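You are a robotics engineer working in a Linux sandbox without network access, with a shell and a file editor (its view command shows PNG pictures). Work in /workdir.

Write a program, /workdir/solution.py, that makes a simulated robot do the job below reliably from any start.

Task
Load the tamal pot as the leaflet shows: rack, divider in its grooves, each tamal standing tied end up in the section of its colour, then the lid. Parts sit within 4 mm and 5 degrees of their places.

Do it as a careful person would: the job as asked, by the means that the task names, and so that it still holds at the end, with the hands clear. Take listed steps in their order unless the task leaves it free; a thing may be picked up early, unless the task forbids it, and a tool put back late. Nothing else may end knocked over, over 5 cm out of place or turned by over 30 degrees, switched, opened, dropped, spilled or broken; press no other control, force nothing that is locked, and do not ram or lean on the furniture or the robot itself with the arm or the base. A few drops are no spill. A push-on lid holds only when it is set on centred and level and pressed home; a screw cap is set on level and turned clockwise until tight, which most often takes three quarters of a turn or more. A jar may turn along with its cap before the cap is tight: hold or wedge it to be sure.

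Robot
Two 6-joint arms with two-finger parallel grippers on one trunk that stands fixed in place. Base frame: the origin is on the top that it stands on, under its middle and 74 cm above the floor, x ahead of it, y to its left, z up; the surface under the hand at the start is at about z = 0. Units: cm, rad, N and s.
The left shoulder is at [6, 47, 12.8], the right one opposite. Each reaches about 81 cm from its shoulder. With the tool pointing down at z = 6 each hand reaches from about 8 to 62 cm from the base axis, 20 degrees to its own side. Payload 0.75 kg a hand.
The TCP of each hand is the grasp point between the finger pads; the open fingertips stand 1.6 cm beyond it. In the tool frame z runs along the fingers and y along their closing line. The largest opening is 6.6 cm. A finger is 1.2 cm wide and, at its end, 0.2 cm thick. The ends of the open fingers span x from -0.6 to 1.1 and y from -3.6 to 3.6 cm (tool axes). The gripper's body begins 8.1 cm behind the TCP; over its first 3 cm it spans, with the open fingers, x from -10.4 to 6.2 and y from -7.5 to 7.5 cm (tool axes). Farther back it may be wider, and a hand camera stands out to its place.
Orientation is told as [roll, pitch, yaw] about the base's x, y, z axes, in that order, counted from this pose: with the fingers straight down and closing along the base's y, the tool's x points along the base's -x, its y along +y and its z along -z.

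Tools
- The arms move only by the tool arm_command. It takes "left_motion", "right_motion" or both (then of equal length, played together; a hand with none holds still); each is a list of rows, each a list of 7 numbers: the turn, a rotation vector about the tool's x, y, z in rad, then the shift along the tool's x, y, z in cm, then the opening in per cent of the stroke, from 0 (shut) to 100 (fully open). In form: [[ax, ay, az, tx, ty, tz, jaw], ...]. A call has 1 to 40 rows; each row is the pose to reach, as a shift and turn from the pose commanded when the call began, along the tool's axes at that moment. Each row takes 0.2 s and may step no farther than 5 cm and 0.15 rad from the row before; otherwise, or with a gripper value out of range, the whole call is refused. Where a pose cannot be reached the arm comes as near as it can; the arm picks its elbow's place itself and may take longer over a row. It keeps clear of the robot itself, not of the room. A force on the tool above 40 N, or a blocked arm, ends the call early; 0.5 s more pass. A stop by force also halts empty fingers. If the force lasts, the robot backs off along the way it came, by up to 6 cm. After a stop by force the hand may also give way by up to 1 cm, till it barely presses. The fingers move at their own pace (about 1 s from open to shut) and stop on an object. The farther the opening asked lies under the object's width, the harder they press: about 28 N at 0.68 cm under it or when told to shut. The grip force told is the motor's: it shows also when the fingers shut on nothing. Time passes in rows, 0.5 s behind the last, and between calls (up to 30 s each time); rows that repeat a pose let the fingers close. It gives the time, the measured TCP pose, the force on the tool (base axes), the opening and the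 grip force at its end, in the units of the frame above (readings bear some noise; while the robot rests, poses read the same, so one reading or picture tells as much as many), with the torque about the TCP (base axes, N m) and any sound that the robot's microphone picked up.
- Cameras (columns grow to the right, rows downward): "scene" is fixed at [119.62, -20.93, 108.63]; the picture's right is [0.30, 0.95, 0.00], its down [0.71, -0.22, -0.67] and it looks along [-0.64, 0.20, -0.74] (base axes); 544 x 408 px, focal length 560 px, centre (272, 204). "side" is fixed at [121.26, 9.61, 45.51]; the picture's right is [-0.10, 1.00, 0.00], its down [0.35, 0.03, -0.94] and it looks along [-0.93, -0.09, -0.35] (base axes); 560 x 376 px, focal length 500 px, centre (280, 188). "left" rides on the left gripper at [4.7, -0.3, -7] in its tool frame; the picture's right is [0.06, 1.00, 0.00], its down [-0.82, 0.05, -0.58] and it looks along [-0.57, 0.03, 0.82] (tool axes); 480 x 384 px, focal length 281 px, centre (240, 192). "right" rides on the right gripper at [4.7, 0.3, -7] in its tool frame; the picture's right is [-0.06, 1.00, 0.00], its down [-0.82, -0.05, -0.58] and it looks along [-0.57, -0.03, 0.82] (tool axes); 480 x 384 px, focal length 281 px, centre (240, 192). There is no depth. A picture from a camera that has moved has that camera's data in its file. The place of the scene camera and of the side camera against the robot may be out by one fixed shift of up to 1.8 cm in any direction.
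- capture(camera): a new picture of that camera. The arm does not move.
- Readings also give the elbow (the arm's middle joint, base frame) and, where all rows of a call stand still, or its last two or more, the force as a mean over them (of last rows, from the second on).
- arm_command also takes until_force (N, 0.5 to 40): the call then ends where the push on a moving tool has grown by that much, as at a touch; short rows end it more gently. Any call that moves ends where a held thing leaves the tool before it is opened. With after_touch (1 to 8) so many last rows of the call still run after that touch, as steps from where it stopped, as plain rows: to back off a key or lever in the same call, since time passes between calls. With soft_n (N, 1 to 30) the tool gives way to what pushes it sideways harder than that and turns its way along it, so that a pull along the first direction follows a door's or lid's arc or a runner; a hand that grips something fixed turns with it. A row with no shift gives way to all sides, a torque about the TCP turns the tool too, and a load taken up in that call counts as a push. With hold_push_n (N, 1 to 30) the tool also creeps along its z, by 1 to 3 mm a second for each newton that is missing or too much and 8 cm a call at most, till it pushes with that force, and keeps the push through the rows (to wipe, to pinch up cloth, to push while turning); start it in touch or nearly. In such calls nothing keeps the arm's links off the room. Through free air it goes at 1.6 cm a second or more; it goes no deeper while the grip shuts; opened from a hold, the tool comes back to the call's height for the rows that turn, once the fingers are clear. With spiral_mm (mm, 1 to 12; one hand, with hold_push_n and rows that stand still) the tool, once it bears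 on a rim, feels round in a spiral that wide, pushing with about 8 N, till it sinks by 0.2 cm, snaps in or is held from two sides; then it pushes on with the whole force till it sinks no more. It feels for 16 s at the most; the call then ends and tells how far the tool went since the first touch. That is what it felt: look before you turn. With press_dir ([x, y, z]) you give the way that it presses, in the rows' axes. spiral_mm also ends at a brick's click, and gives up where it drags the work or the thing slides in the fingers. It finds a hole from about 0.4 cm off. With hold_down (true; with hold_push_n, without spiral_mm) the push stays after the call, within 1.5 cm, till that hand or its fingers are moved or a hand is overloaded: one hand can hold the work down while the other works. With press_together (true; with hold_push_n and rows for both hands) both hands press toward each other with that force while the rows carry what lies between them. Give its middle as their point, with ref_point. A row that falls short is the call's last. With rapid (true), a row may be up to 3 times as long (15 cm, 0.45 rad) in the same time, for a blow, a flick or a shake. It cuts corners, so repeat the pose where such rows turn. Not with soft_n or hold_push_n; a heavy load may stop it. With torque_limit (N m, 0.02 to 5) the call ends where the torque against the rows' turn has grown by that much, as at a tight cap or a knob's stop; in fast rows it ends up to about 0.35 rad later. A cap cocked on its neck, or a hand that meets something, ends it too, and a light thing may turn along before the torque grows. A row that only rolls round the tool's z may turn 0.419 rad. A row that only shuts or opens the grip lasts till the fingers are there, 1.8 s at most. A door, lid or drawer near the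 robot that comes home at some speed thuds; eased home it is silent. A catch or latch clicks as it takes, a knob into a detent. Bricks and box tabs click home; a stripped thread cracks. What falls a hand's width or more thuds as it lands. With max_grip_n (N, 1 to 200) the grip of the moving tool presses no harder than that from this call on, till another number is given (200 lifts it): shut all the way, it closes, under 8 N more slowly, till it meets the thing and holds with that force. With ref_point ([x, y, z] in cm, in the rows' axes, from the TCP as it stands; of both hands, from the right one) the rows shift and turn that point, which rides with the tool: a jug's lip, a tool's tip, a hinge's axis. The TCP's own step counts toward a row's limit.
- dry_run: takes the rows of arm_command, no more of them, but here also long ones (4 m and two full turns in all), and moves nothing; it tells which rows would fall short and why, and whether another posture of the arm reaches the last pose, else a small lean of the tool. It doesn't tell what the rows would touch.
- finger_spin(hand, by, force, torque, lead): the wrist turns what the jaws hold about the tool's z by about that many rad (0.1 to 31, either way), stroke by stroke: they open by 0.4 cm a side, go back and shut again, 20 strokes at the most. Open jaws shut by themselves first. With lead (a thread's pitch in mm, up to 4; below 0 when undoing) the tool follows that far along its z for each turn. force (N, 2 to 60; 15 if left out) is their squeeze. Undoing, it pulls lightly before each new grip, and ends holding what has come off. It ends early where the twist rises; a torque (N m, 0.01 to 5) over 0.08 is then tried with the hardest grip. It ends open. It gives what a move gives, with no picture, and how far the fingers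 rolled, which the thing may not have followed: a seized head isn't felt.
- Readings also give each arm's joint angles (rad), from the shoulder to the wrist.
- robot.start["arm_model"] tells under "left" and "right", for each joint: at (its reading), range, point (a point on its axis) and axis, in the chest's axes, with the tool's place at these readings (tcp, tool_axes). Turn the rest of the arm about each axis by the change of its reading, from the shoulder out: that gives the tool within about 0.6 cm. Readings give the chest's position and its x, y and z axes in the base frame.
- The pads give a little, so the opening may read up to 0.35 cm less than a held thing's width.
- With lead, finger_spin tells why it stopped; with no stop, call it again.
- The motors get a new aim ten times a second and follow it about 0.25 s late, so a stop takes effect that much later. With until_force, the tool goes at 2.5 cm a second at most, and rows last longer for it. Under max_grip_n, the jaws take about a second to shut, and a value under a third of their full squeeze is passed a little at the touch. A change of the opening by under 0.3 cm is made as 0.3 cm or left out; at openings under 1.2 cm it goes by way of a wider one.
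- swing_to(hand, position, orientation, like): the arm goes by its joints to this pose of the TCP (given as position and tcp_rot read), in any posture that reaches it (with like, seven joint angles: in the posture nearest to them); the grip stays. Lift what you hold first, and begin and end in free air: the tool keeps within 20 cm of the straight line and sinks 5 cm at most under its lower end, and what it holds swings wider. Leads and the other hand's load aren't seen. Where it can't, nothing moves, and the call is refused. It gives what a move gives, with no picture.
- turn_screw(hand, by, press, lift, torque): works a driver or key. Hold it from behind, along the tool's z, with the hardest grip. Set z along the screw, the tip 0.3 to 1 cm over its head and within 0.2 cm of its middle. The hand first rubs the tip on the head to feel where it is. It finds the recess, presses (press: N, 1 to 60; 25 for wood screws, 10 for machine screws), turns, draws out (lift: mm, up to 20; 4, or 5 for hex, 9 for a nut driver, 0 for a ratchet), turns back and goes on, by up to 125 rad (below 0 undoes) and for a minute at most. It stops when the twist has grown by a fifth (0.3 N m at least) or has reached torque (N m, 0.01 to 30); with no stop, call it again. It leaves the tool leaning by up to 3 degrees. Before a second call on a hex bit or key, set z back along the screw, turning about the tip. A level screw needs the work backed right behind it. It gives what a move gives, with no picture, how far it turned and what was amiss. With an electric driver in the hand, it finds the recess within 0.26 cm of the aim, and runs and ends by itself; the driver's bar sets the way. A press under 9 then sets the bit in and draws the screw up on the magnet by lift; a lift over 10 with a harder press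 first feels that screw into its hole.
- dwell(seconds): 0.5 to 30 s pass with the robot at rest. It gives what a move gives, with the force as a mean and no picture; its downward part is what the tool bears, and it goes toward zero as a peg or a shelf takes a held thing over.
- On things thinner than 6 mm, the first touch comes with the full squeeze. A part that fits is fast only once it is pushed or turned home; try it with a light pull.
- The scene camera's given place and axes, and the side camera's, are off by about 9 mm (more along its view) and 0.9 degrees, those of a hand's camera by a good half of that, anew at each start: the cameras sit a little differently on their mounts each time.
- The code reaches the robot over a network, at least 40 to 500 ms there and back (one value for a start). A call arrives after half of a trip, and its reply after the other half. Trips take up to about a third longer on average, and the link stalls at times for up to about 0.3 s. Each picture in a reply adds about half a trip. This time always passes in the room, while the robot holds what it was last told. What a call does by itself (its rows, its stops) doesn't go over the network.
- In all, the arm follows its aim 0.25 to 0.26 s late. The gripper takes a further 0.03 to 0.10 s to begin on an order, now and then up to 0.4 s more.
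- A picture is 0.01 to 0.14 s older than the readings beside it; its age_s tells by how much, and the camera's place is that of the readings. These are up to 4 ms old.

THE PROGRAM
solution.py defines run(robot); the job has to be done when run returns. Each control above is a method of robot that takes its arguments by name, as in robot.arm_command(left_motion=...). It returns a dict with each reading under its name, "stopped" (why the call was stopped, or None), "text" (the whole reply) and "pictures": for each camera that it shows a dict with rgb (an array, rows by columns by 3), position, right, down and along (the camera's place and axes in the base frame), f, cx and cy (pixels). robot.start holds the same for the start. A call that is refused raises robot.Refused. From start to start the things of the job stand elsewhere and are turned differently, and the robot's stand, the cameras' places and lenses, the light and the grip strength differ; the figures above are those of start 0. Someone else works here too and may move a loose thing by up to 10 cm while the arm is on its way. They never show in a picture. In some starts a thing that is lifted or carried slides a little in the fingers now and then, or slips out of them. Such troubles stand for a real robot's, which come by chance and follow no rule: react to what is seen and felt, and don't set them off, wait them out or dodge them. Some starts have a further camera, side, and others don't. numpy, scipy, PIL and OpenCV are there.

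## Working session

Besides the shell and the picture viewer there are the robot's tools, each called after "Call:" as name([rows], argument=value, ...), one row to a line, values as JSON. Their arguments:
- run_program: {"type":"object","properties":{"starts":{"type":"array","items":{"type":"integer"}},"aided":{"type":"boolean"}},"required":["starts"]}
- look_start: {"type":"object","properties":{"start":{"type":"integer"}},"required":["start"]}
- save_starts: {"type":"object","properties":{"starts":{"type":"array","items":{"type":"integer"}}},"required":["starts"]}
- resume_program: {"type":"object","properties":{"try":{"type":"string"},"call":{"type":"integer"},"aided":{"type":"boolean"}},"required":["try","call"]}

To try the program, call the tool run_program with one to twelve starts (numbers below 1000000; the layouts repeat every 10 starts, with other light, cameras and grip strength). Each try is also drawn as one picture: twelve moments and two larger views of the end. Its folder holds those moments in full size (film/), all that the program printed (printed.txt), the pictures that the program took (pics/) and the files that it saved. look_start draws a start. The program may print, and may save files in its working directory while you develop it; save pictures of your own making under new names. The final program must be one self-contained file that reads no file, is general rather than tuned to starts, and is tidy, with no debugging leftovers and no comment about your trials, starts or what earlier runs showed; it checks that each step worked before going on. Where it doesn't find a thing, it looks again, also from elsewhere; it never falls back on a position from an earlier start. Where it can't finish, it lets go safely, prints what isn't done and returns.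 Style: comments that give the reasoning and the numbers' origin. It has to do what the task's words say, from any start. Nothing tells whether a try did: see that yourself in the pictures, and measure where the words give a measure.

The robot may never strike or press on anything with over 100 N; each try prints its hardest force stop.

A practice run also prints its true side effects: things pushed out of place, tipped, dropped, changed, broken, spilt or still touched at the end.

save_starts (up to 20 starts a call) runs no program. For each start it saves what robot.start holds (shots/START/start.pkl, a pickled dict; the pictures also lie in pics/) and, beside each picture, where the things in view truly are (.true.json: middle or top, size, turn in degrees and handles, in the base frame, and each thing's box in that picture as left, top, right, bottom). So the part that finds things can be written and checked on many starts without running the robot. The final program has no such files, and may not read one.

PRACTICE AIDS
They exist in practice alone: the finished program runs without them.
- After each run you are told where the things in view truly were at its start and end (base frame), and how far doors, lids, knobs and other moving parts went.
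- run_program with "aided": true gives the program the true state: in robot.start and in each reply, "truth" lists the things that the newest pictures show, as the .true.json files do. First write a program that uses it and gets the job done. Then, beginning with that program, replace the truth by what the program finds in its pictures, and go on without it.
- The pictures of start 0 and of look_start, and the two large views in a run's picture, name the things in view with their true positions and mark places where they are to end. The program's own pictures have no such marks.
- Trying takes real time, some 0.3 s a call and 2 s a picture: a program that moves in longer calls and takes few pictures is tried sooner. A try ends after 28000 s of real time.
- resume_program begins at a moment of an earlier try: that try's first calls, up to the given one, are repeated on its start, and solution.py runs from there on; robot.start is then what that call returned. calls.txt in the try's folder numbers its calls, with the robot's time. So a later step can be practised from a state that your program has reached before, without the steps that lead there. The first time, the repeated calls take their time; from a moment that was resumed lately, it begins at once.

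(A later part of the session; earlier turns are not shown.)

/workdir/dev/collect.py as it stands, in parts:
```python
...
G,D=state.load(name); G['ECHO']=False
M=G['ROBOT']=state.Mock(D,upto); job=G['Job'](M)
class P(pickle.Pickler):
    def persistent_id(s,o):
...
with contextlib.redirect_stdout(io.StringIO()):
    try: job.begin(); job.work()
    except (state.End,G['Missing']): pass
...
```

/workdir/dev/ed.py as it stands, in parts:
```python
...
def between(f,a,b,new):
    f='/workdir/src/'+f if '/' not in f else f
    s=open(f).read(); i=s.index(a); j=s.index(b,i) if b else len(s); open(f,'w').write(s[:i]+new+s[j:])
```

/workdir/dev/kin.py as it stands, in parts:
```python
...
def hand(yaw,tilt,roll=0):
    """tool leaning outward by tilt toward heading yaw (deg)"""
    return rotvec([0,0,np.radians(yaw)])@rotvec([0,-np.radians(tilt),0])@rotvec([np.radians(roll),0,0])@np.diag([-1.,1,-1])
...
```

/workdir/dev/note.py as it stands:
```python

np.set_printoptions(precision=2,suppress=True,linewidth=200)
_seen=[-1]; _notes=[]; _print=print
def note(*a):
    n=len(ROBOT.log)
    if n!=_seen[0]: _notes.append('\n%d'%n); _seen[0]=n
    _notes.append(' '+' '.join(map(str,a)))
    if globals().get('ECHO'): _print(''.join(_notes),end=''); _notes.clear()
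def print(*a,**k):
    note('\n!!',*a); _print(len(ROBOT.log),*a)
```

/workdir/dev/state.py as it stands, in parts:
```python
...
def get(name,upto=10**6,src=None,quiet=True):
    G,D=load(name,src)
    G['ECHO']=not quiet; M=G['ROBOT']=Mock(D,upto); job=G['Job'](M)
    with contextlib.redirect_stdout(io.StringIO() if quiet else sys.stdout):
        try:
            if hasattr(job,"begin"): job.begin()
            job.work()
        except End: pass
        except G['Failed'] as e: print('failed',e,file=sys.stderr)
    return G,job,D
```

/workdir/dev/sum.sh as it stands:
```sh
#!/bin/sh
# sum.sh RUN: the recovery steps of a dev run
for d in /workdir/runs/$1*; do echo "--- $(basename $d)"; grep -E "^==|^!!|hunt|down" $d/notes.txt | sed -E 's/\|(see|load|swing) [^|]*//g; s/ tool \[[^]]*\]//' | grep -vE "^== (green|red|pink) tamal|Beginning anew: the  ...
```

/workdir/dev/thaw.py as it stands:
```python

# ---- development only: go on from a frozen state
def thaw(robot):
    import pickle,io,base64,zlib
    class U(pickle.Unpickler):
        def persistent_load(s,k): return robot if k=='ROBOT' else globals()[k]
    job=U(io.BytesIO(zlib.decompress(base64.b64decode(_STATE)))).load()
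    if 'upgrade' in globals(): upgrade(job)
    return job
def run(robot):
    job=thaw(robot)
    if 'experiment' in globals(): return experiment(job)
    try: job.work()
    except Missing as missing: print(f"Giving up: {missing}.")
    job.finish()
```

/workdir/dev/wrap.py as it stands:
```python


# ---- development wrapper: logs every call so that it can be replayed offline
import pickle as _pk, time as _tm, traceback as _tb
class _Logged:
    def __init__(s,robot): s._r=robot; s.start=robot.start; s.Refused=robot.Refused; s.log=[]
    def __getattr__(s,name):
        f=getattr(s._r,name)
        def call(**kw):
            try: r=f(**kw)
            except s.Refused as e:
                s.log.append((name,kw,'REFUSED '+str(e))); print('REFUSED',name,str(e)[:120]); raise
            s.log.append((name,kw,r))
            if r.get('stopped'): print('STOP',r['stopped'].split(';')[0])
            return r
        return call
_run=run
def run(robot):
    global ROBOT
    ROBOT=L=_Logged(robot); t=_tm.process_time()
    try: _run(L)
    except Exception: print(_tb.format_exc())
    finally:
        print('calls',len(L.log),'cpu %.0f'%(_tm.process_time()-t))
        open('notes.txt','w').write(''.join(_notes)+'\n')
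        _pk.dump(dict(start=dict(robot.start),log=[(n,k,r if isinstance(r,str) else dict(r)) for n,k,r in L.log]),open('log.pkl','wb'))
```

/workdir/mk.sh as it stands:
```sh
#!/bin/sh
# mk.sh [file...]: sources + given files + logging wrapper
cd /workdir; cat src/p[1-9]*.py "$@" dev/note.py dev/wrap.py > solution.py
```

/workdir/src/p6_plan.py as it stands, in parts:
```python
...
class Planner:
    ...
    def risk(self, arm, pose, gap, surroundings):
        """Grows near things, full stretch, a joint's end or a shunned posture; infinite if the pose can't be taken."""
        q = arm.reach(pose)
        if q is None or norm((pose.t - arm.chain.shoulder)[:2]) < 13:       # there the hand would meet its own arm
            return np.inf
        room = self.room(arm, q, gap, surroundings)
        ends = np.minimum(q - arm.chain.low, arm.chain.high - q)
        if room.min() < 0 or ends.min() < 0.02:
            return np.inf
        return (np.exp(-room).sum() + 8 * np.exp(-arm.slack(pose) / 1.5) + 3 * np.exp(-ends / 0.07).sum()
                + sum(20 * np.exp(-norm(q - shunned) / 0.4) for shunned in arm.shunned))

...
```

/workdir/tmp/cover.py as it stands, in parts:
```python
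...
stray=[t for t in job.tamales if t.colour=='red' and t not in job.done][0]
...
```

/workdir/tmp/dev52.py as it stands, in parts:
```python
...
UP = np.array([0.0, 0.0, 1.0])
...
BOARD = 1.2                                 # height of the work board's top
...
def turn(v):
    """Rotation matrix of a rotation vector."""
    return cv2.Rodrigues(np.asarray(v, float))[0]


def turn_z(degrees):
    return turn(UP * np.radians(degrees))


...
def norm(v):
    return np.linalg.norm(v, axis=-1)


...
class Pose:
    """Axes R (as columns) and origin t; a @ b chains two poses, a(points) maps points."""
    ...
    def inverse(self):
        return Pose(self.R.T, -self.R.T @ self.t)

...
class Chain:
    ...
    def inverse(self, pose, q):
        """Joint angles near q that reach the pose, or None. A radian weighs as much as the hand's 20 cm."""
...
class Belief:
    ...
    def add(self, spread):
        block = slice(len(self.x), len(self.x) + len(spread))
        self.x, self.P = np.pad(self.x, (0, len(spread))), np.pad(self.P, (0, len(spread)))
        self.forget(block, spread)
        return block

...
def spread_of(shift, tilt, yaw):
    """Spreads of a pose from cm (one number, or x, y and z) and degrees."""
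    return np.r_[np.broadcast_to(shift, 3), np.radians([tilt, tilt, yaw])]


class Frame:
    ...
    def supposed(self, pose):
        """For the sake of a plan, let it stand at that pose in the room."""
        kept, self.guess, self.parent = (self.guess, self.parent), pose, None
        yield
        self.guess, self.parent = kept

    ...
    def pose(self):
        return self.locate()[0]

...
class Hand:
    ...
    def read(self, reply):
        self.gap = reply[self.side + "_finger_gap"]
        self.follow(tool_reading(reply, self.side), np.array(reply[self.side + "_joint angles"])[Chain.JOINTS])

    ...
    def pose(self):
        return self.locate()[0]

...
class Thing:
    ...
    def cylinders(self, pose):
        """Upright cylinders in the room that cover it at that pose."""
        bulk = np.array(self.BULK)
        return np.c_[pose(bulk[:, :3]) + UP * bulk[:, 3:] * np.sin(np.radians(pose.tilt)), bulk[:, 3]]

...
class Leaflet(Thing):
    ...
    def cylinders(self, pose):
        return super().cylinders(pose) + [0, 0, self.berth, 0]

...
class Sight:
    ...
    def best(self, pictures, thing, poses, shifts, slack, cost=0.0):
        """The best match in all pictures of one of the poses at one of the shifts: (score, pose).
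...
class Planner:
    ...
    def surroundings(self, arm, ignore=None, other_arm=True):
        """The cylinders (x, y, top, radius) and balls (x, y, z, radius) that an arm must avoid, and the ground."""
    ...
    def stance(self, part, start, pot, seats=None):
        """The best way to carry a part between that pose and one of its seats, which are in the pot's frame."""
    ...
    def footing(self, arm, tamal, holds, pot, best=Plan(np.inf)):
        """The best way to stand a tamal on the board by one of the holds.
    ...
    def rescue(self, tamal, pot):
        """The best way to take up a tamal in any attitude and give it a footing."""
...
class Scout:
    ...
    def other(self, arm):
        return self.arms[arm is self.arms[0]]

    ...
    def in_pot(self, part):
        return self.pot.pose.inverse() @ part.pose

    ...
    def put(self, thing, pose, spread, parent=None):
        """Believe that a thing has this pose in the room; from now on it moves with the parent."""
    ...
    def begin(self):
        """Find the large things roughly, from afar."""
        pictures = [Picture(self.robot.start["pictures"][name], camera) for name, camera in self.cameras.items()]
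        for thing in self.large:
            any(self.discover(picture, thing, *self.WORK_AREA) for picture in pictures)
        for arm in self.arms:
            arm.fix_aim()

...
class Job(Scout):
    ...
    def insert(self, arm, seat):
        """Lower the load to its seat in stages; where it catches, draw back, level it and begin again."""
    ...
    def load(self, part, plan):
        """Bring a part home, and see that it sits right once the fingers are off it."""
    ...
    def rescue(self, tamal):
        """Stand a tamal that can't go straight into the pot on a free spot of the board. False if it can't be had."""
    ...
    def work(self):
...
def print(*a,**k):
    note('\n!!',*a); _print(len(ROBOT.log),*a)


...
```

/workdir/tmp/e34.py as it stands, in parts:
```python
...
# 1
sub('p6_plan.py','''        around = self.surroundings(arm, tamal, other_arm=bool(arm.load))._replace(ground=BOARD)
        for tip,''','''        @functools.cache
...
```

```bash
cd /workdir && cat src/p5_arm.py; sed -n 1,200p src/p2_state.py | sed -n '/^class Hand/,$p'; python3 - <<'E'
import pickle,numpy as np
np.set_printoptions(precision=2,suppress=True,linewidth=200)
D=pickle.load(open('runs/053_start9/log.pkl','rb'))
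for i in list(range(160,168))+list(range(259,273)):
    n,k,r=D['log'][i]
    if n=='capture': print(i+1,'cap',k); continue
    s='right' if 'right_motion' in k else 'left'
    rows=np.array(k[s+'_motion'])
    print(i+1,s,len(rows),rows[0],rows[-1], r if isinstance(r,str) else (r[s+'_position'],r[s+'_joint angles'],r['stopped']))
E
```

```text
# ---------------------------------------------------------------- the arms

def eased(count):
    """Steps from just above 0 to 1 that start and stop gently."""
    return (1 - np.cos(np.pi * np.arange(1, count + 1) / count)) / 2


class Arm:
    """Leads a hand to true poses, making up for its joints' friction and droop."""
    FRICTION = np.array([4.8, 10.0, 7.0, 2.5, 3.0, 4.0]) / 1000    # rad by which a moving joint trails its aim
    DROOP = np.array([0, 0.33, 0.3, 0.2, 0.2, 0]) / 1000           # rad per cm of lever
    STROKE, ROW = 6.6, 0.2
    # Balls (x, y, z, radius) in the tool's frame that cover a finger, with y from its gripping face,
    # and the rest of the hand: rail, camera, bracket and motors.
    FINGER = np.array([(0.45, 0.0, 1.1, 0.5), (0.35, 0.1, 0.2, 0.8), (0.3, 0.45, -1.2, 1.15), (0.3, 1.3, -3.4, 1.9),
                       (0, 2.4, -6.0, 2.8)])
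    PALM = np.array([(0, -5.5, -9.8, 2.3), (0, 0, -10.0, 3.0), (0, 5.5, -9.8, 2.3), (4.6, 0, -8.3, 1.8),
                     (-7.6, 0, -10.3, 3.0), (-4.0, 0, -12.0, 3.0), (0, 0, -14.5, 3.6)])
    HAND_BALLS = 2 * len(FINGER) + len(PALM)

    def __init__(self, robot, belief, side):
        self.robot, self.side = robot, side
        self.hand = Hand(belief, robot.start, side)
        self.chain, self.fingers = self.hand.chain, Fingers(self.hand)
        self.opening, self.bias = self.hand.gap, np.zeros(6)
        self.aim = None                     # the commanded pose
        self.force = 0.0                    # on the tool, when it last came to rest
        self.load = self.load_gap = None    # the part that the fingers closed on, and their gap then
        self.shunned = []                   # postures that it didn't get to, though its hand was empty

    @property
    def pose(self):
        return self.hand.pose

    @property
    def holding(self):
        return bool(self.load) and self.hand.gap > self.load_gap / 2

    def balls(self, q, gap):
        """Balls that cover the whole arm at these motor angles, the hand's first."""
        tool, joints, axes = self.chain.forward(q + self.hand.errors(q))
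        finger = self.FINGER + [0, gap / 2, 0, 0]
        hand = np.vstack([finger, finger * [1, -1, 1, 1], self.PALM])
        shoulder, elbow, wrist = joints[[1, 2, 4]]
        # The upper arm's bar ends 6 cm behind the elbow; nothing may reach across the hollow under it either.
        bend = shoulder + turn(-0.2 * axes[1]) @ (elbow - shoulder)
        links = [np.c_[np.linspace(a, b, 8), np.full(8, radius)]
                 for a, b, radius in ((shoulder, bend, 3.0), (shoulder, elbow, 0.0), (elbow, wrist, 3.4))]
        return np.vstack([np.c_[tool(hand[:, :3]), hand[:, 3]], *links])

    def slack(self, pose):
        """How far the arm is from full stretch."""
        return self.chain.length - norm(pose(self.chain.wrist) - self.chain.shoulder)

    def reach(self, pose):
        """Motor angles for a pose, with the elbow up and the wrist bent down; or None."""
        if self.slack(pose) < 0.5:
            return None
        waist = -bearing(pose(self.chain.wrist) - self.chain.shoulder)
        roll = np.clip(wrap(waist + bearing(pose.R[:, 1]) - 90), -165, 165)
        return self.hand.angles_for(pose, np.radians([waist, 0, 80, 0, 85, roll]))

    def fix_aim(self):
        """Rows count from the commanded pose, which no reading tells; a short swing up or inward sets it."""
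        here = self.chain.forward(self.hand.q)[0]
        inward = unit((self.chain.shoulder - here.t) * [1, 1, 0])
        for up, pull in ((1.5, 0), (1, 2), (0, 2), (1, -2), (0, 0), (-1, 1)):
            aim = here.shifted(up * UP + pull * inward)
            if self.slack(aim) < min(1.0, self.slack(here)):
                continue
            try:
                self.hand.read(self.robot.swing_to(
                    hand=self.side, position=aim.t.tolist(), like=np.insert(self.hand.q, 2, 0.0).tolist(),
                    orientation=Rotation.from_matrix(aim.R @ FINGERS_DOWN).as_euler("xyz").tolist()))
            except self.robot.Refused:
                continue
            self.aim = aim
            return
        self.aim = here

    def send(self, poses, **options):
        steps = [self.aim.inverse() @ pose for pose in poses]
        rows = [np.r_[turn_vector(step.R), step.t, min(100.0, 100 * self.opening / self.STROKE)].tolist() for step in steps]
        try:
            reply = self.robot.arm_command(**{self.side + "_motion": rows}, **options)
        except self.robot.Refused as refusal:
            trouble = f"refused: {refusal}"
        else:
            self.hand.read(reply)
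            self.reply = reply  #D
            self.aim, self.force = poses[-1], norm(np.array(reply[self.side + "_force"]))
            short = "out of reach" in reply["text"] or norm(self.aim.t - tool_reading(reply, self.side).t) > 5
            trouble = reply["stopped"] or short and "left short of its aim"
        if trouble:
            self.fix_aim()
            raise Failed(f"the {self.side} arm was {trouble.split(';')[0]}")

    def play(self, aims, **options):
        """Send joint aims as rows, of which a call takes 40."""
        poses = [self.chain.forward(q)[0] for q in aims]
        for first in range(0, len(poses), 40):
            self.send(poses[first:first + 40], **options)

    def route(self, start, q, goal, speed=18.0):
        """Motor angles, a row apart, along a straight line on which the hand turns about the upright; or None."""
        swing = wrap(bearing(goal.R[:, 1]) - bearing(start.R[:, 1]))
        for yaw in (swing, swing - 360 * np.sign(swing)) if abs(swing) > 20 else (swing,):
            end = Pose(turn_z(-yaw) @ goal.R, goal.t)
            # A row may turn 0.15 rad; easing in and out makes the fastest row 1.6 times the mean.
            turning = np.hypot(np.radians(yaw), norm(turn_vector(start.R.T @ end.R)))
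            count = int(np.ceil(1.6 * max(norm(goal.t - start.t) / (speed * self.ROW), turning / 0.115, 0.1)))
            angles = [q]
            for part in eased(count):
                pose = start.toward(end, part)
                next_q = self.hand.angles_for(Pose(turn_z(yaw * part) @ pose.R, pose.t), angles[-1])
                if next_q is None or np.abs(next_q - angles[-1]).max() > 0.45:
                    break
                angles.append(next_q)
            else:
                return np.array(angles[1:])
        return None

    def swing(self, q, goal):
        """Motor angles, a row apart, that take each joint straight to its goal; or None."""
        end = self.reach(goal)
        if end is None:
            return None
        count = int(np.ceil(np.abs(end - q) @ [1.6, 1.6, 1.2, 1, 1, 1] / 0.085)) + 1
        return q + (end - q) * eased(count)[:, None]

    def drive(self, angles, learn=True, **options):
        """Run through motor angles. Each aim leads its joint by the friction, and lets off at the end."""
        q = self.hand.q
        lead, aims = np.zeros(6), []
        for target in angles:
            lead = np.clip(lead + 6 * (target - q), -self.FRICTION, self.FRICTION)
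            rest = target + self.bias - self.DROOP * self.hand.levers(target)
            aims.append(rest + lead)
            q = target
        try:
            self.play(aims + [aims[-1]] * 2 + [rest], **options)
        except Failed:
            if not self.load:
                self.shunned.append(q)
            raise
        # Friction alone reads up to 7 N. A hand that is held up would only learn to press ever harder.
        if learn and self.force < 12:
            # A joint that was pushed shows where its friction band lies; the arm's tremor allows only half a step.
            pushed = np.abs(lead) > 0.6 * self.FRICTION
            self.bias += np.clip(q - self.hand.q, -0.02, 0.02) * np.where(pushed, 0.5, 0.2)

    def move(self, *goals, speed=18.0, **options):
        start, q, legs = self.pose, self.hand.q, []
        for goal in goals:
            legs.append(self.route(start, q, goal, speed))
            if legs[-1] is None:
                raise Failed(f"the {self.side} arm can't reach {goal.t.round(1)}")
            start, q = goal, legs[-1][-1]
        self.drive(np.vstack(legs), **options)

    def settle(self, goal, point=(0, 0, 0), within=0.1, tries=8):
        """Correct until a point of the tool's frame is that near its place, seen from above."""
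        for _ in range(tries):
            miss = goal(point) - self.pose(point)
            askew = np.degrees(norm(turn_vector(goal.R @ self.pose.R.T)))
            if norm(miss[:2]) < within and abs(miss[2]) < 2.5 * within and askew < 0.5:
                return True
            self.move(goal, speed=5.0)
        return False

    def grip(self, opening, force=200.0):
        self.opening = opening
        self.send([self.aim] * 3, max_grip_n=force)
        return self.hand.gap

    def look(self):
        data = self.robot.capture(camera=self.side)["pictures"][self.side]
        self.hand.follow(camera_reading(data) @ self.hand.mount.inverse(), self.hand.q)
        return Picture(data, self.hand.camera, self.fingers)
class Hand:
    """Where a hand truly is, given its motors' readings q.

    The tool lies up to 6 degrees from where it is read. That is modelled per joint as a fixed
    offset, a sag that grows with the weight's lever, and a rest that holds only near one posture.
    """
    OFFSET = np.radians([1.0, 1.5, 1.5, 2.0, 2.0, 2.0])
    SAG = np.radians([0.01, 0.02, 0.03, 0.08, 0.08, 0.01])      # per cm of lever
    REST = np.radians([0.12, 0.15, 0.2, 0.4, 0.4, 0.3])

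    def __init__(self, belief, start, side):
        self.belief, self.side, self.chain = belief, side, Chain(start, side)
        self.offset, self.sag, self.rest = (belief.add(s) for s in (self.OFFSET, self.SAG, self.REST))
        self.q = self.chain.at
        self.read(start)
        self.mount = tool_reading(start, side).inverse() @ camera_reading(start["pictures"][side])
        # The camera sits a third of a degree off its given place, 3.5 mm across its view and twice that along it.
        self.camera = Camera(belief, self.mount, spread_of(0.55, 0.35, 0.35), self)

    def read(self, reply):
        self.gap = reply[self.side + "_finger_gap"]
        self.follow(tool_reading(reply, self.side), np.array(reply[self.side + "_joint angles"])[Chain.JOINTS])

    def follow(self, tool, q):
        """Take the angles from the tool's reading, which has more digits than theirs."""
        exact = self.chain.inverse(tool, q)
        self.take_posture(q if exact is None else exact)

    def take_posture(self, q):
        self.belief.fade(self.rest, np.exp(-norm(q - self.q) / 2.0), self.REST)
        self.q = q

    def levers(self, q):
        """Gravity's lever about each joint; the weight is taken to lie at the last joint."""
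        _, points, axes = self.chain.forward(q)
        return np.sum(np.cross(points[5] - points, -UP) * axes, axis=1)

    def errors(self, q):
        x = self.belief.x
        return x[self.offset] + x[self.sag] * self.levers(q) + x[self.rest]

    def locate(self):
        pose, points, axes = self.chain.forward(self.q + self.errors(self.q))
        per_joint = np.vstack([axes.T, np.cross(points, axes).T])
        twists = np.zeros((6, len(self.belief.x)))
        twists[:, self.offset] = twists[:, self.rest] = per_joint
        twists[:, self.sag] = per_joint * self.levers(self.q)
        return pose, twists

    @property
    def pose(self):
        return self.locate()[0]

    def angles_for(self, pose, near):
        """The motor readings at which the tool truly has this pose, or None."""
        q = self.chain.inverse(pose, near)
        return None if q is None else q - self.errors(q - self.errors(q))


def camera_reading(data):
    return Pose(nearest_rotation(np.array([data["right"], data["down"], data["along"]]).T), data["position"])
161 cap {'camera': 'scene'}
162 left 13 [  0.    -0.01   0.    -0.3    0.79   0.36 100.  ] [  0.07  -0.17   0.11  -9.76  18.24  13.24 100.  ] ([45.12, 5.41, 18.72], [0.639, 0.44, 0.0, 1.25, 0.621, 1.047, -1.012], None)
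163 cap {'camera': 'left'}
164 right 40 [ 0.   -0.   -0.    1.3   0.78 -1.2  75.76] [  0.72  -0.13   0.44  10.53 -14.62  -6.16  75.76] ([42.85, -12.08, 17.63], [0.833, 0.073, 0.0, 1.908, -0.59, 0.346, 0.368], None)
165 right 38 [ 0.01 -0.02  0.01 -0.22 -0.32  0.15 75.76] [-0.12 -0.23  0.2  -3.   -0.27 10.35 75.76] ([50.91, -6.44, 12.45], [0.721, 0.414, 0.0, 1.714, -0.602, -0.073, 0.538], None)
166 cap {'camera': 'right'}
167 cap {'camera': 'scene'}
168 left 15 [ -0.01   0.    -0.01   0.13  -0.51  -0.42 100.  ] [ -0.37   0.31  -0.62   4.26 -10.65 -15.06 100.  ] ([33.68, 17.39, 28.1], [0.812, -0.075, 0.0, 1.525, 0.016, 1.33, 0.07], None)
260 right 5 [-0.    0.   -0.    0.17  0.22  0.32 75.76] [-0.   -0.   -0.   -0.19  0.27  0.11 75.76] ([51.02, -6.97, 12.38], [0.714, 0.408, 0.0, 1.665, 0.386, 0.096, -0.436], None)
261 right 4 [ 0.   -0.    0.    0.12 -0.29  0.33 75.76] [-0.   -0.    0.   -0.01 -0.01  0.03 75.76] ([51.13, -7.05, 12.42], [0.714, 0.408, 0.0, 1.665, 0.339, 0.091, -0.391], None)
262 right 4 [-0.    0.01  0.    0.23 -0.24  0.33 75.76] [-0.    0.    0.    0.01  0.01  0.03 75.76] ([51.06, -6.92, 12.38], [0.714, 0.41, 0.0, 1.662, 0.405, 0.098, -0.457], None)
263 right 4 [ 0.01  0.    0.    0.37 -0.32  0.04 75.76] [ 0.   -0.    0.    0.   -0.03  0.   75.76] ([51.19, -7.0, 12.45], [0.714, 0.41, 0.0, 1.663, 0.396, 0.089, -0.45], None)
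264 right 4 [-0.01  0.   -0.   -0.1   0.31  0.09 75.76] [-0.    0.   -0.    0.01  0.07  0.   75.76] ([51.01, -6.89, 12.36], [0.714, 0.41, 0.0, 1.663, 0.456, 0.099, -0.51], None)
265 right 4 [ 0.   -0.01 -0.   -0.27  0.11  0.07 75.76] [ 0.   -0.   -0.   -0.05  0.    0.   75.76] ([51.04, -6.86, 12.45], [0.714, 0.41, 0.0, 1.663, 0.476, 0.094, -0.534], None)
266 right 10 [ 0.   -0.01  0.   -0.99 -0.06 -0.5  75.76] [-0.02 -0.    0.   -4.27  0.19 -2.65 75.76] ([50.97, -6.49, 17.26], [0.716, 0.349, 0.0, 1.585, 0.243, 0.23, -0.291], None)
267 cap {'camera': 'scene'}
268 left 10 [  0.     0.01   0.     0.87   0.09  -0.82 100.  ] [ -0.01   0.18   0.01  10.12   0.83 -12.38 100.  ] ([26.89, 12.34, 28.31], [1.019, -0.082, 0.0, 1.527, 0.019, 1.326, 0.068], None)
269 right 15 [ -0.01  -0.     0.    -0.77   0.04  -0.46 100.  ] [ -0.24   0.79  -0.19   2.93   0.14  -8.6  100.  ] ([44.67, -12.85, 19.91], [0.668, 0.461, 0.0, 1.03, 0.143, 1.503, -0.394], None)
270 cap {'camera': 'right'}
271 right 9 [ -0.1   -0.07  -0.12  -0.82   1.34  -0.45 100.  ] [ -0.09  -0.19  -0.49   1.61  -6.49   0.72 100.  ] REFUSED row 1 steps farther than a row can; nothing movedTraceback (most recent call last):
  File "<stdin>", line 8, in <module>
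KeyError: 'left_motion'
```

```bash
cd /workdir && OPENBLAS_NUM_THREADS=1 python3 - <<'E'
import pickle,numpy as np,glob,io,base64,zlib
np.set_printoptions(precision=3,suppress=True,linewidth=200)
for r in ('052_start0','051_start2','051_start5','051_start14','051_start6'):
    D=pickle.load(open(f'runs/{r}/log.pkl','rb'))
    for s in ('left','right'):
        q=np.array([x[2][s+'_joint angles'] for x in D['log'] if isinstance(x[2],dict) and s+'_joint angles' in x[2]])
        print(r,s,'wrist bend percentiles',np.percentile(q[:,5],[0,2,10,50]))
src='/workdir/tmp/dev52.py'; G={}; exec(compile(open(src).read().split('# ---- development wrapper')[0],src,'exec'),G); G['ECHO']=False
class U(pickle.Unpickler):
    def persistent_load(s,k): return None if k=='ROBOT' else G[k]
B=[]
for f in sorted(glob.glob('tmp/hunts/*.pkl')):
    job=U(open(f,'rb')).load()[0]; B+= [a.bias for a in job.arms]
print(np.abs(B).max(axis=0), np.percentile(np.abs(B),90,axis=0)); print(job.arms[0].chain.low,job.arms[0].chain.high)
E
```

```text
052_start0 left wrist bend percentiles [0.866 0.937 1.011 1.234]
052_start0 right wrist bend percentiles [0.496 0.598 1.103 1.108]
051_start2 left wrist bend percentiles [0.834 0.841 1.028 1.195]
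051_start2 right wrist bend percentiles [0.415 0.546 1.038 1.382]
051_start5 left wrist bend percentiles [0.56  0.804 1.061 1.204]
051_start5 right wrist bend percentiles [0.461 0.473 0.967 1.296]
051_start14 left wrist bend percentiles [0.096 0.197 0.768 1.159]
051_start14 right wrist bend percentiles [0.459 0.874 0.953 1.384]
051_start6 left wrist bend percentiles [0.773 0.817 0.825 1.271]
051_start6 right wrist bend percentiles [0.281 0.387 0.57  1.075]
[0.01 0.01 0.01 0.01 0.01 0.01] [0.   0.   0.01 0.01 0.   0.01]
[-3.05 -1.82  0.03 -3.05 -1.83 -3.05] [3.05 1.22 3.11 3.05 2.2  3.05]
```

```bash
cd /workdir && python3 - <<'E'
import sys; sys.path.insert(0,'dev'); from ed import *
sub('/workdir/dev/state.py',"job=G['Job'](M)\n    with","job=G['thaw'](M) if 'thaw' in G else G['Job'](M)\n    with")
sub('/workdir/dev/state.py','if hasattr(job,"begin"): job.begin()',"if 'thaw' not in G: job.begin()")
sub('/workdir/dev/collect.py',"job=G['Job'](M)","job=G['thaw'](M) if 'thaw' in G else G['Job'](M)")
sub('/workdir/dev/collect.py',"try: job.begin(); job.work()","try: ('thaw' in G or job.begin()); job.work()")
sub('p5_arm.py','''            self.bias += np.clip(q - self.hand.q, -0.02, 0.02) * np.where(pushed, 0.5, 0.2)
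''','''            step = np.clip(q - self.hand.q, -0.02, 0.02) * np.where(pushed, 0.5, 0.2)
            self.bias = np.clip(self.bias + step, -0.03, 0.03)      # three times the greatest friction
''')
sub('p6_plan.py','''        ends = np.minimum(q - arm.chain.low, arm.chain.high - q)
''','''        # A straight wrist counts as an end, for there its two rolls spin against each other.
        ends = np.r_[np.minimum(q - arm.chain.low, arm.chain.high - q), q[4] - 0.18]
''')
E
head -5 runs/053_start9/calls.txt | cut -c1-150; tail -2 runs/053_start9/calls.txt | cut -c1-150; cat tmp/cover3.py; OPENBLAS_NUM_THREADS=1 python3 dev/freeze.py 053_start9 53 & OPENBLAS_NUM_THREADS=1 python3 dev/freeze.py 053_start9 79; wait; sed -n '/^78/,/^90/p' runs/053_start9/notes.txt | cut -c1-100
```

```text
1 20.9 s swing_to
2 22.4 s swing_to
3 27.5 s arm_command
4 28.0 s capture
5 31.1 s arm_command
459 1492.7 s arm_command
460 1495.2 s swing_to
"""share of poses on the unloaded rack for which a rescue is planned"""
exec(open('/workdir/tmp/cover.py').read().split("rng=np.random")[0])
rng=np.random.default_rng(1); N=int(sys.argv[1]); res=[]
for t in [*job.large,*job.tamales]: t.first=t.origin
for t in job.tamales:
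    if t.origin: job.put(t,t.origin,spread_of(.1,1,1))
for p in (job.divider,job.rack): job.put(p,p.origin,spread_of(.1,1,1))
print(job.rack.pose.t,job.divider.pose.t)
print(np.c_[job.planner.spots(job.planner.surroundings(job.arms[0],stray))])
for k,flip in itertools.product(range(N),(0,1)):
    a=360*k/N; mid=4.9*heading(a)+(Rack.DECK+1.45)*UP; way=a+90+180*flip
    p=Pose(turn_z(way)@turn([0,np.pi/2,0])@turn_z(90),mid)@Pose(t=-5.05*UP)
    job.put(stray,Pose(t=job.rack.pose.t)@p,spread_of(.1,1,1))
    t0=time.process_time(); pl=job.planner.rescue(stray,job.pot); res.append(bool(pl.arm))
    print('a %3d way %3d'%(a,way%360), 'risk %.0f %s h %.1f tool'%(pl.risk,pl.arm.side,pl.hold(stray.PAD)[2])+str((stray.pose@pl.hold).R[2])+' end %s tilt %.0f'%(pl.end.t,pl.end.tilt) if pl.arm else 'NONE','%.0fs'%(time.process_time()-t0),flush=True)
print(np.mean(res))
ok 429462 ['rack']
ok 430702 []
78 |load sc0.62 ang0 [-0.08  0.    0.06] rack sh0.90 su0.9  |down [-0.08 -0.09  0.01] 0.281455753146
81 |glance pot 0.76 |glance rack 0.71 |glance divider 0.71 |glance lid 0.75 |glance leaflet 0.73
83 |see d0.33 sc0.02 pot NO |see d0.40 sc0.69  divider sh0.93 su0.8  |see d0.18 sc0.00 red tamal NO
85 |see d0.28 sc0.23 pot NO |see d0.34 sc0.35  divider sh0.78 su0.4  |see d0.25 sc0.00 red tamal NO
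88 |see d0.24 sc0.57  pot sh0.91 su0.8  |see d0.14 sc0.12 divider NO |see d0.08 sc0.00 red tamal NO
90 |see d0.22 sc0.53  pot sh0.91 su0.6  |see d0.15 sc0.29 divider NO |see d0.08 sc0.00 red tamal NO 
```

```bash
cd /workdir && python3 - <<'E'
import sys; sys.path.insert(0,'dev'); from ed import *
between('p6_plan.py','''    def spots(self''','''    def footing(''','''    @staticmethod
    def clearance(points, around):
        """How far each point lies from the nearest thing, seen from above."""
        return np.min(norm(points[:, None, :2] - around.cylinders[:, :2]) - around.cylinders[:, 3], axis=1)

    def spots(self, around):
        """The roomiest spots of the board. It has no hollows, so all between two things is on it."""
        places = [(thing.first or thing.pose).t[:2] for thing in self.things if isinstance(thing, (Pot, Part))]
        points = np.vstack([np.linspace(a, b, 9) for a, b in itertools.combinations(places, 2)])
        chosen = []
        for point in points[np.argsort(-self.clearance(points, around))]:
            if all(norm(point - other) > 5 for other in chosen):
                chosen.append(point)
        return chosen[:10]

''')
between('p6_plan.py','''        spots, rooms = self.spots(around)''','''                for rise in (0, self.lift''','''        spots, middle = self.spots(around), tamal.HEIGHT / 2
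        tips = (0, 1, -1) if tamal.pose.tilt > 150 and not arm.load else (0, 1, -1, 2)
        for tip, (hold, fetching), spot in itertools.product(tips, holds, spots):
            lying = tip % 2
            attitude = Pose(turn(tip * np.pi / 2 * hold.R[:, 1]), (1.5 if lying else middle) * UP) @ Pose(t=-middle * UP)
            # In the spots' middle it can't roll off the board if it topples.
            least = fetching + 25 * abs(tip) + norm(spot - np.mean(spots, axis=0)) / 3
            for yaw in range(0, 360, 30) if least < best.risk and (attitude @ hold).R[2, 2] < 0.1 else ():
                end = Pose(turn_z(yaw), (*spot, BOARD)) @ attitude
                room = self.clearance(end(np.outer((1, middle, 9), UP)), around).min() - 4
                risk = least + 3 * np.exp(-room) if room > -1 else np.inf
''')
E
./mk.sh; cp solution.py tmp/dev52.py; cat tmp/cover.py | head -20; cat > tmp/p1.py <<'E'
import sys,pickle,glob,io,time,numpy as np,base64,zlib
np.set_printoptions(precision=2,suppress=True,linewidth=160)
src='/workdir/tmp/dev52.py'; G={}; exec(compile(open(src).read().split('# ---- development wrapper')[0],src,'exec'),G); G['ECHO']=False
globals().update({k:v for k,v in G.items() if not k.startswith('__') and k!='print'})
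class U(pickle.Unpickler):
    def persistent_load(s,k): return None if k=='ROBOT' else G[k]
def thawed(name):
    S={}; exec(open(f'/workdir/tmp/st_{name}.py').read(),S); return U(io.BytesIO(zlib.decompress(base64.b64decode(S['_STATE'])))).load()
def show(pl,stray): return ('risk %.0f %s h %.1f tool'%(pl.risk,pl.arm.side,pl.hold(stray.PAD)[2])+str((stray.pose@pl.hold).R[:,2])+' end %s tilt %.0f'%(pl.end.t,pl.end.tilt)) if pl.arm else 'NONE'
E
cat > tmp/p2.py <<'E'
exec(open('/workdir/tmp/p1.py').read())
job=thawed('053_start9_79'); stray=[t for t in job.tamales if t.origin][0]
print(stray.pose.t,stray.pose.R[:,2],stray.frame.parent is job.rack.frame,job.rack.pose.t, (job.rack.pose.inverse()@stray.pose)([0*UP,5*UP,10*UP]))
ar=job.planner.surroundings(job.arms[0],stray); sp=np.array(job.planner.spots(ar)); print(np.c_[sp,job.planner.clearance(sp,ar)])
for by in range(0,360,30):
    with job.rack.frame.supposed(job.rack.pose@Pose(turn_z(by))):
        t=time.process_time(); print(by,stray.pose.R[:,2],show(job.planner.rescue(stray,job.pot),stray),'%.0fs'%(time.process_time()-t),flush=True)
E
OPENBLAS_NUM_THREADS=1 python3 tmp/p2.py
```

```text
"""share of leaning in-pot poses for which a rescue is planned"""
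import sys,pickle,io,base64,zlib,time
import numpy as np,glob
src=''.join(open(f).read() for f in sorted(glob.glob('/workdir/src/p[1-9]*.py')))
G={'note':lambda *a:None,'__name__':'builtins'}; exec(src,G); exec(open('/workdir/tmp/st_041_start145_233.py').read(),G)
class U(pickle.Unpickler):
    def persistent_load(s,k): return None if k=='ROBOT' else G[k]
job=U(io.BytesIO(zlib.decompress(base64.b64decode(G['_STATE'])))).load()
globals().update({k:v for k,v in G.items() if not k.startswith('__')})
np.set_printoptions(precision=2,suppress=True,linewidth=200)
for a in job.arms: a.load=None; a.force=0.
for t in [*job.large,*job.tamales]: t.first=t.origin
stray=[t for t in job.tamales if t.colour=='red' and t not in job.done][0]
pinks=[t for t in job.tamales if t.colour=='pink']
H=np.array([0.4,1.5,3,4.5,6,7.5,8.8,10.0]); Rr=np.array([1.45,1.55,1.55,1.5,1.45,1.35,1.2,1.1])
def clash(p,others):
    pts=p(H[:,None]*UP); r=norm(pts[:,:2])
    if np.any((r+Rr>8.55)&(pts[:,2]<11.5+Rr*np.sin(np.radians(p.tilt)))): return True
    if np.any((r-Rr<0.9)&(pts[:,2]<12.3)): return True
    for a in (60,180,300):
[ 43.19 -23.16   5.41] [-0.77  0.64 -0.03] True [ 43.17 -17.57   1.21] [[-1.43 -5.4   4.2 ]
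 [-4.31 -1.32  4.07]
 [-7.18  2.77  3.93]]
[[41.35  8.55  6.22]
 [32.11 15.26  6.2 ]
 [51.62 -6.12  5.7 ]
 [36.73 11.91  5.2 ]
 [42.66  2.13  5.06]
 [27.13 12.89  3.24]
 [40.67 -3.19  3.04]
 [46.87 -7.87  2.61]
 [56.7  -7.24  2.13]
 [47.7   1.52  1.29]]
0 [-0.77  0.64 -0.03] risk 75 right h 2.2 tool[-0.37  0.31 -0.88] end [51.62 -6.12 11.3 ] tilt 180 7s
30 [-0.99  0.17 -0.03] risk 104 right h 2.2 tool[-0.43  0.3  -0.85] end [51.62 -6.12 11.3 ] tilt 180 19s
60 [-0.94 -0.35 -0.03] NONE 37s
90 [-0.64 -0.77 -0.03] NONE 25s
120 [-0.17 -0.99 -0.03] risk 60 right h 9.0 tool[-0.06  0.74 -0.66] end [42.66  2.13  1.2 ] tilt 0 7s
150 [ 0.35 -0.94 -0.03] risk 41 right h 8.0 tool[-0.18  0.49 -0.85] end [51.62 -6.12  1.2 ] tilt 0 6s
180 [ 0.77 -0.64 -0.03] risk 118 right h 9.1 tool[-0.12  0.66 -0.74] end [51.62 -6.12  1.2 ] tilt 0 28s
210 [ 0.99 -0.17 -0.03] NONE 19s
240 [ 0.94  0.35 -0.03] NONE 19s
270 [ 0.64  0.77 -0.03] NONE 16s
300 [ 0.17  0.99 -0.03] NONE 16s
330 [-0.35  0.94 -0.03] risk 75 right h 2.2 tool[-0.37  0.37 -0.85] end [51.62 -6.12 11.3 ] tilt 180 4s
```

```bash
cd /workdir && cat > tmp/p3.py <<'E'
exec(open('/workdir/tmp/p1.py').read())
job=thawed('053_start9_53'); stray=[t for t in job.tamales if t.origin][0]; rack=job.rack
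print(stray.frame.parent is rack.frame, job.in_pot(rack).yaw, rack.pose.yaw, rack.first.yaw)
job.done.add(rack)
job.put(stray, stray.pose, spread_of(0.25, 2, 5), rack.frame)
for by in range(int(sys.argv[1]),360,30):
    home=rack.first@Pose(turn_z(by))
    st=job.planner.stance(rack,home,job.pot,[job.in_pot(rack)])
    with rack.frame.supposed(home):
        t=time.process_time(); print(by,'stance %.1f'%st.risk,stray.pose.R[:,2],show(job.planner.rescue(stray,job.pot),stray),'%.0fs'%(time.process_time()-t),flush=True)
E
OPENBLAS_NUM_THREADS=1 python3 tmp/p3.py 15 > tmp/o2.txt & OPENBLAS_NUM_THREADS=1 python3 tmp/p3.py 0; wait; cat tmp/o2.txt
```

```text
False 151.1772991782088 16.418386814033422 15.059900930484774
0 stance 0.5 [-0.78  0.62 -0.03] risk 75 right h 2.2 tool[-0.37  0.29 -0.88] end [51.63 -6.11 11.3 ] tilt 180 5s
30 stance 2.3 [-0.99  0.15 -0.03] risk 104 right h 2.2 tool[-0.44  0.29 -0.85] end [51.63 -6.11 11.3 ] tilt 180 10s
60 stance 4.4 [-0.93 -0.36 -0.02] NONE 29s
90 stance 6.6 [-0.62 -0.78 -0.02] NONE 31s
120 stance inf [-0.15 -0.99 -0.02] risk 60 right h 9.0 tool[-0.07  0.74 -0.67] end [42.66  2.14  1.2 ] tilt 0 7s
150 stance inf [ 0.36 -0.93 -0.02] risk 41 right h 8.0 tool[-0.19  0.48 -0.86] end [51.63 -6.11  1.2 ] tilt 0 5s
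180 stance inf [ 0.78 -0.62 -0.02] risk 118 right h 9.1 tool[-0.13  0.66 -0.74] end [51.63 -6.11  1.2 ] tilt 0 23s
210 stance 11.1 [ 0.99 -0.15 -0.02] NONE 21s
240 stance 8.5 [ 0.93  0.36 -0.03] NONE 22s
270 stance 6.5 [ 0.62  0.78 -0.03] NONE 14s
300 stance 4.5 [ 0.15  0.99 -0.04] NONE 14s
330 stance 2.5 [-0.36  0.93 -0.04] risk 75 right h 2.2 tool[-0.38  0.36 -0.85] end [51.63 -6.11 11.3 ] tilt 180 3s
False 151.1772991782088 16.418386814033422 15.059900930484774
15 stance 1.3 [-0.92  0.4  -0.03] risk 74 right h 2.2 tool[-0.35  0.39 -0.85] end [51.63 -6.11 11.3 ] tilt 180 3s
45 stance 3.4 [-0.99 -0.11 -0.03] NONE 26s
75 stance 5.4 [-0.81 -0.59 -0.02] NONE 29s
105 stance 8.8 [-0.4  -0.92 -0.02] risk 103 right h 9.0 tool[-0.03  0.8  -0.6 ] end [40.67 -3.18  1.2 ] tilt 0 16s
135 stance inf [ 0.11 -0.99 -0.02] risk 40 right h 8.0 tool[-0.06  0.51 -0.86] end [51.63 -6.11  1.2 ] tilt 0 9s
165 stance inf [ 0.59 -0.81 -0.02] risk 70 right h 8.0 tool[-0.13  0.54 -0.83] end [51.63 -6.11  1.2 ] tilt 0 13s
195 stance 12.4 [ 0.92 -0.4  -0.02] risk 139 left h 4.8 tool[ 0.56 -0.45 -0.7 ] end [41.35  8.55 11.3 ] tilt 180 19s
225 stance 9.7 [ 0.99  0.11 -0.03] NONE 21s
255 stance 7.5 [ 0.81  0.59 -0.03] NONE 20s
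285 stance 5.5 [ 0.4   0.92 -0.03] NONE 12s
315 stance 3.5 [-0.11  0.99 -0.04] risk 105 right h 2.2 tool[-0.27  0.44 -0.85] end [51.63 -6.11 11.3 ] tilt 180 9s
345 stance 1.5 [-0.59  0.8  -0.04] risk 75 right h 2.2 tool[-0.46  0.24 -0.85] end [51.63 -6.11 11.3 ] tilt 180 4s
```

```bash
cd /workdir && sed -n '223,226p' runs/053_start9/calls.txt; ./mk.sh tmp/st_053_start9_79.py dev/thaw.py
```

```text
223 678.9 s capture
224 682.0 s arm_command
225 685.1 s arm_command
226 685.5 s capture
```

Call:
resume_program(try="053_start9", call=224, aided=true)

```text
start 9: the program ran to its end; ended at 2416 s after 495 calls; force stops 0; side effects: none; picture: runs/054_start9/film.png
truly, at the start (base frame, cm): steaming rack middle [42.8, -18.0, 7.5], turned 135.0 degrees; pot divider middle [50.2, 3.2, 5.8], turned -165.0 degrees; green tamal middle [13.4, 19.1, 6.4], turned 135.0 degrees; green tamal middle [22.6, 19.8, 6.4], turned 135.0 degrees; green tamal middle [4.2, 18.4, 6.4], turned 135.0 degrees; red tamal middle [14.1, 28.3, 6.4], turned 135.0 degrees; red tamal middle [12.7, 9.9, 6.4], turned 135.0 degrees; red tamal middle [17.7, 14.8, 6.4], turned 135.0 degrees; pink tamal middle [18.4, 24.0, 6.4], turned 135.0 degrees; pink tamal middle [9.2, 23.3, 6.4], turned 135.0 degrees; pink tamal middle [8.5, 14.1, 6.4], turned 135.0 degrees; domed lid middle [62.8, -16.8, 5.0], turned 135.0 degrees; tamal pot middle [27.9, -1.1, 7.0], turned 135.0 degrees; tamal work board middle [36.4, -0.4, 1.5], turned 135.0 degrees; leaflet middle [18.8, -20.7, 13.3], turned 137.0 degrees
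truly, at the end (base frame, cm): steaming rack middle [43.4, -18.2, 7.5], turned 135.0 degrees; pot divider middle [50.5, 3.3, 5.8], turned -165.0 degrees; green tamal middle [13.4, 19.1, 6.4], turned 135.0 degrees; green tamal middle [41.9, 7.9, 6.4], turned -3.0 degrees; green tamal middle [4.2, 18.4, 6.4], turned 135.0 degrees; red tamal middle [14.1, 28.3, 6.4], turned 135.0 degrees; red tamal middle [12.7, 9.9, 6.4], turned 135.0 degrees; red tamal middle [17.7, 14.8, 6.4], turned 135.0 degrees; pink tamal middle [18.4, 24.0, 6.4], turned 135.0 degrees; pink tamal middle [9.2, 23.3, 6.4], turned 135.0 degrees; pink tamal middle [8.5, 14.1, 6.4], turned 135.0 degrees; domed lid middle [62.8, -16.8, 5.0], turned 135.0 degrees; leaflet middle [18.8, -20.7, 13.3], turned 137.0 degrees; tamal work board middle [36.4, -0.4, 1.5], turned 135.0 degrees; tamal pot middle [27.9, -1.1, 7.0], turned 135.0 degrees
495 Not in place: rack, divider, green tamal, green tamal, green tamal, red tamal, red tamal, red tamal, pink tamal, pink tamal, pink tamal, lid.
495 calls 495 cpu 474
```

```bash
cd /workdir && dev/sum.sh 054
```

```text
--- 054_start9
11 |hunt green tamal sc0.65 [ 43.18 -23.65   5.1 ] axis [-0.73  0.69 -0.03]
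== RESCUE green tamal risk 73.4 right lean 120 at 2.2 end [51.62 -6.15 11.3 ] 180.0 [ 0.87 -0.   -0.5 ]
37 |down [0.23 0.05 0.2 ] 0.5065862036367018
50 |hunt green tamal sc0.72 [51.62 -5.63 11.6 ] axis [ 0.   -0.01 -1.  ] 
== RESCUE green tamal risk 61.9 left lean 120 at 2.2 end [40.05 13.42  2.7 ] 90.0 [ 0.13 -0.48 -0.87]
72 |down [-0.03 -0.17  0.16] 2.176504757144902
85 |hunt green tamal sc0.60 [41.56  8.68 11.6 ] axis [ 0.02  0.01 -1.  ] 
== RESCUE green tamal risk 58.3 left lean 135 at 4.8 end [40.05 13.43  2.7 ] 90.0 [ 0.18 -0.68 -0.71]
105 |down [0.18 0.03 0.25] 0.10982993127670529
118 |hunt green tamal sc0.63 [41.48  8.75 11.53] axis [ 0.01 -0.01 -1.  ] 
== RESCUE green tamal risk 58.4 left lean 135 at 4.8 end [40.05 13.44  2.7 ] 90.0 [ 0.18 -0.68 -0.71]
142 |down [ 0.03 -0.06  0.1 ] 0.6082446378558946
156 |hunt green tamal sc0.59 [41.43  8.43 11.6 ] axis [-0.01 -0.   -1.  ] 
== RESCUE green tamal risk 58.4 left lean 135 at 4.8 end [40.06 13.44  2.7 ] 90.0 [ 0.18 -0.68 -0.71]
176 |down [ 0.19 -0.05  0.14] 0.932603777034111
190 |hunt green tamal sc0.59 [41.57  8.75 11.51] axis [ 0.01  0.   -1.  ] 
== RESCUE green tamal risk 58.3 left lean 135 at 4.8 end [40.06 13.43  2.7 ] 90.0 [ 0.18 -0.68 -0.71]
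210 |down [0.18 0.07 0.24] 0.9399796686031313
223 |hunt green tamal sc0.65 [41.36  8.65 11.63] axis [ 0.02  0.02 -1.  ] 
== RESCUE green tamal risk 57.9 left lean 135 at 4.8 end [40.06 13.44  2.7 ] 90.0 [ 0.18 -0.68 -0.71]
245 |down [ 0.07 -0.01  0.23] 0.22653323560540314
259 |hunt green tamal sc0.58 [41.54  8.7  11.6 ] axis [-0.03  0.   -1.  ] 
== RESCUE green tamal risk 57.3 left lean 135 at 4.8 end [40.06 13.44  2.7 ] 90.0 [ 0.18 -0.68 -0.71]
281 |down [0.2  0.1  0.07] 0.4461102404167178
295 |hunt green tamal sc0.58 [41.47  8.41 11.45] axis [ 0.01  0.03 -1.  ] 
== RESCUE green tamal risk 57.3 left lean 135 at 4.8 end [40.06 13.44  2.7 ] 90.0 [ 0.18 -0.68 -0.71]
315 |down [0.25 0.11 0.2 ] 0.13855415219262915
328 |hunt green tamal sc0.67 [41.6   8.33 11.6 ] axis [ 0.01  0.02 -1.  ] 
== RESCUE green tamal risk 57.4 left lean 135 at 4.8 end [40.06 13.44  2.7 ] 90.0 [ 0.18 -0.68 -0.71]
350 |down [0.15 0.03 0.2 ] 0.6008993960372234
363 |hunt green tamal sc0.61 [42.01  8.45 11.6 ] axis [-0.01 -0.01 -1.  ] 
== RESCUE green tamal risk 57.9 left lean 120 at 2.2 end [38.84 12.93  2.7 ] 90.0 [ 0.25 -0.43 -0.87]
385 |down [-0.06 -0.    0.29] 1.0116385396565066
398 |hunt green tamal sc0.58 [41.54  8.56 11.45] axis [ 0.02  0.   -1.  ] 
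== RESCUE green tamal risk 57.4 left lean 135 at 4.8 end [40.06 13.44  2.7 ] 90.0 [ 0.18 -0.68 -0.71]
421 |down [0.1  0.08 0.11] 0.3249430298525322
434 |hunt green tamal sc0.65 [41.46  8.55 11.6 ] axis [ 0.01  0.   -1.  ] 
== RESCUE green tamal risk 57.4 left lean 135 at 4.8 end [40.06 13.44  2.7 ] 90.0 [ 0.18 -0.68 -0.71]
456 |down [0.19 0.1  0.16] 0.19007261387948235
470 |hunt green tamal sc0.55 [41.65  8.56 11.46] axis [ 0.01 -0.02 -1.  ] 
== RESCUE green tamal risk 57.4 left lean 135 at 4.8 end [40.06 13.44  2.7 ] 90.0 [ 0.18 -0.68 -0.71]
490 |down [ 0.2  -0.01  0.26] 0.18956543406998913
!! Not in place: rack, divider, green tamal, green tamal, green tamal, red tamal, red tamal, red tamal, pink tamal, pink tamal, pi
!! calls 495 cpu 474
```

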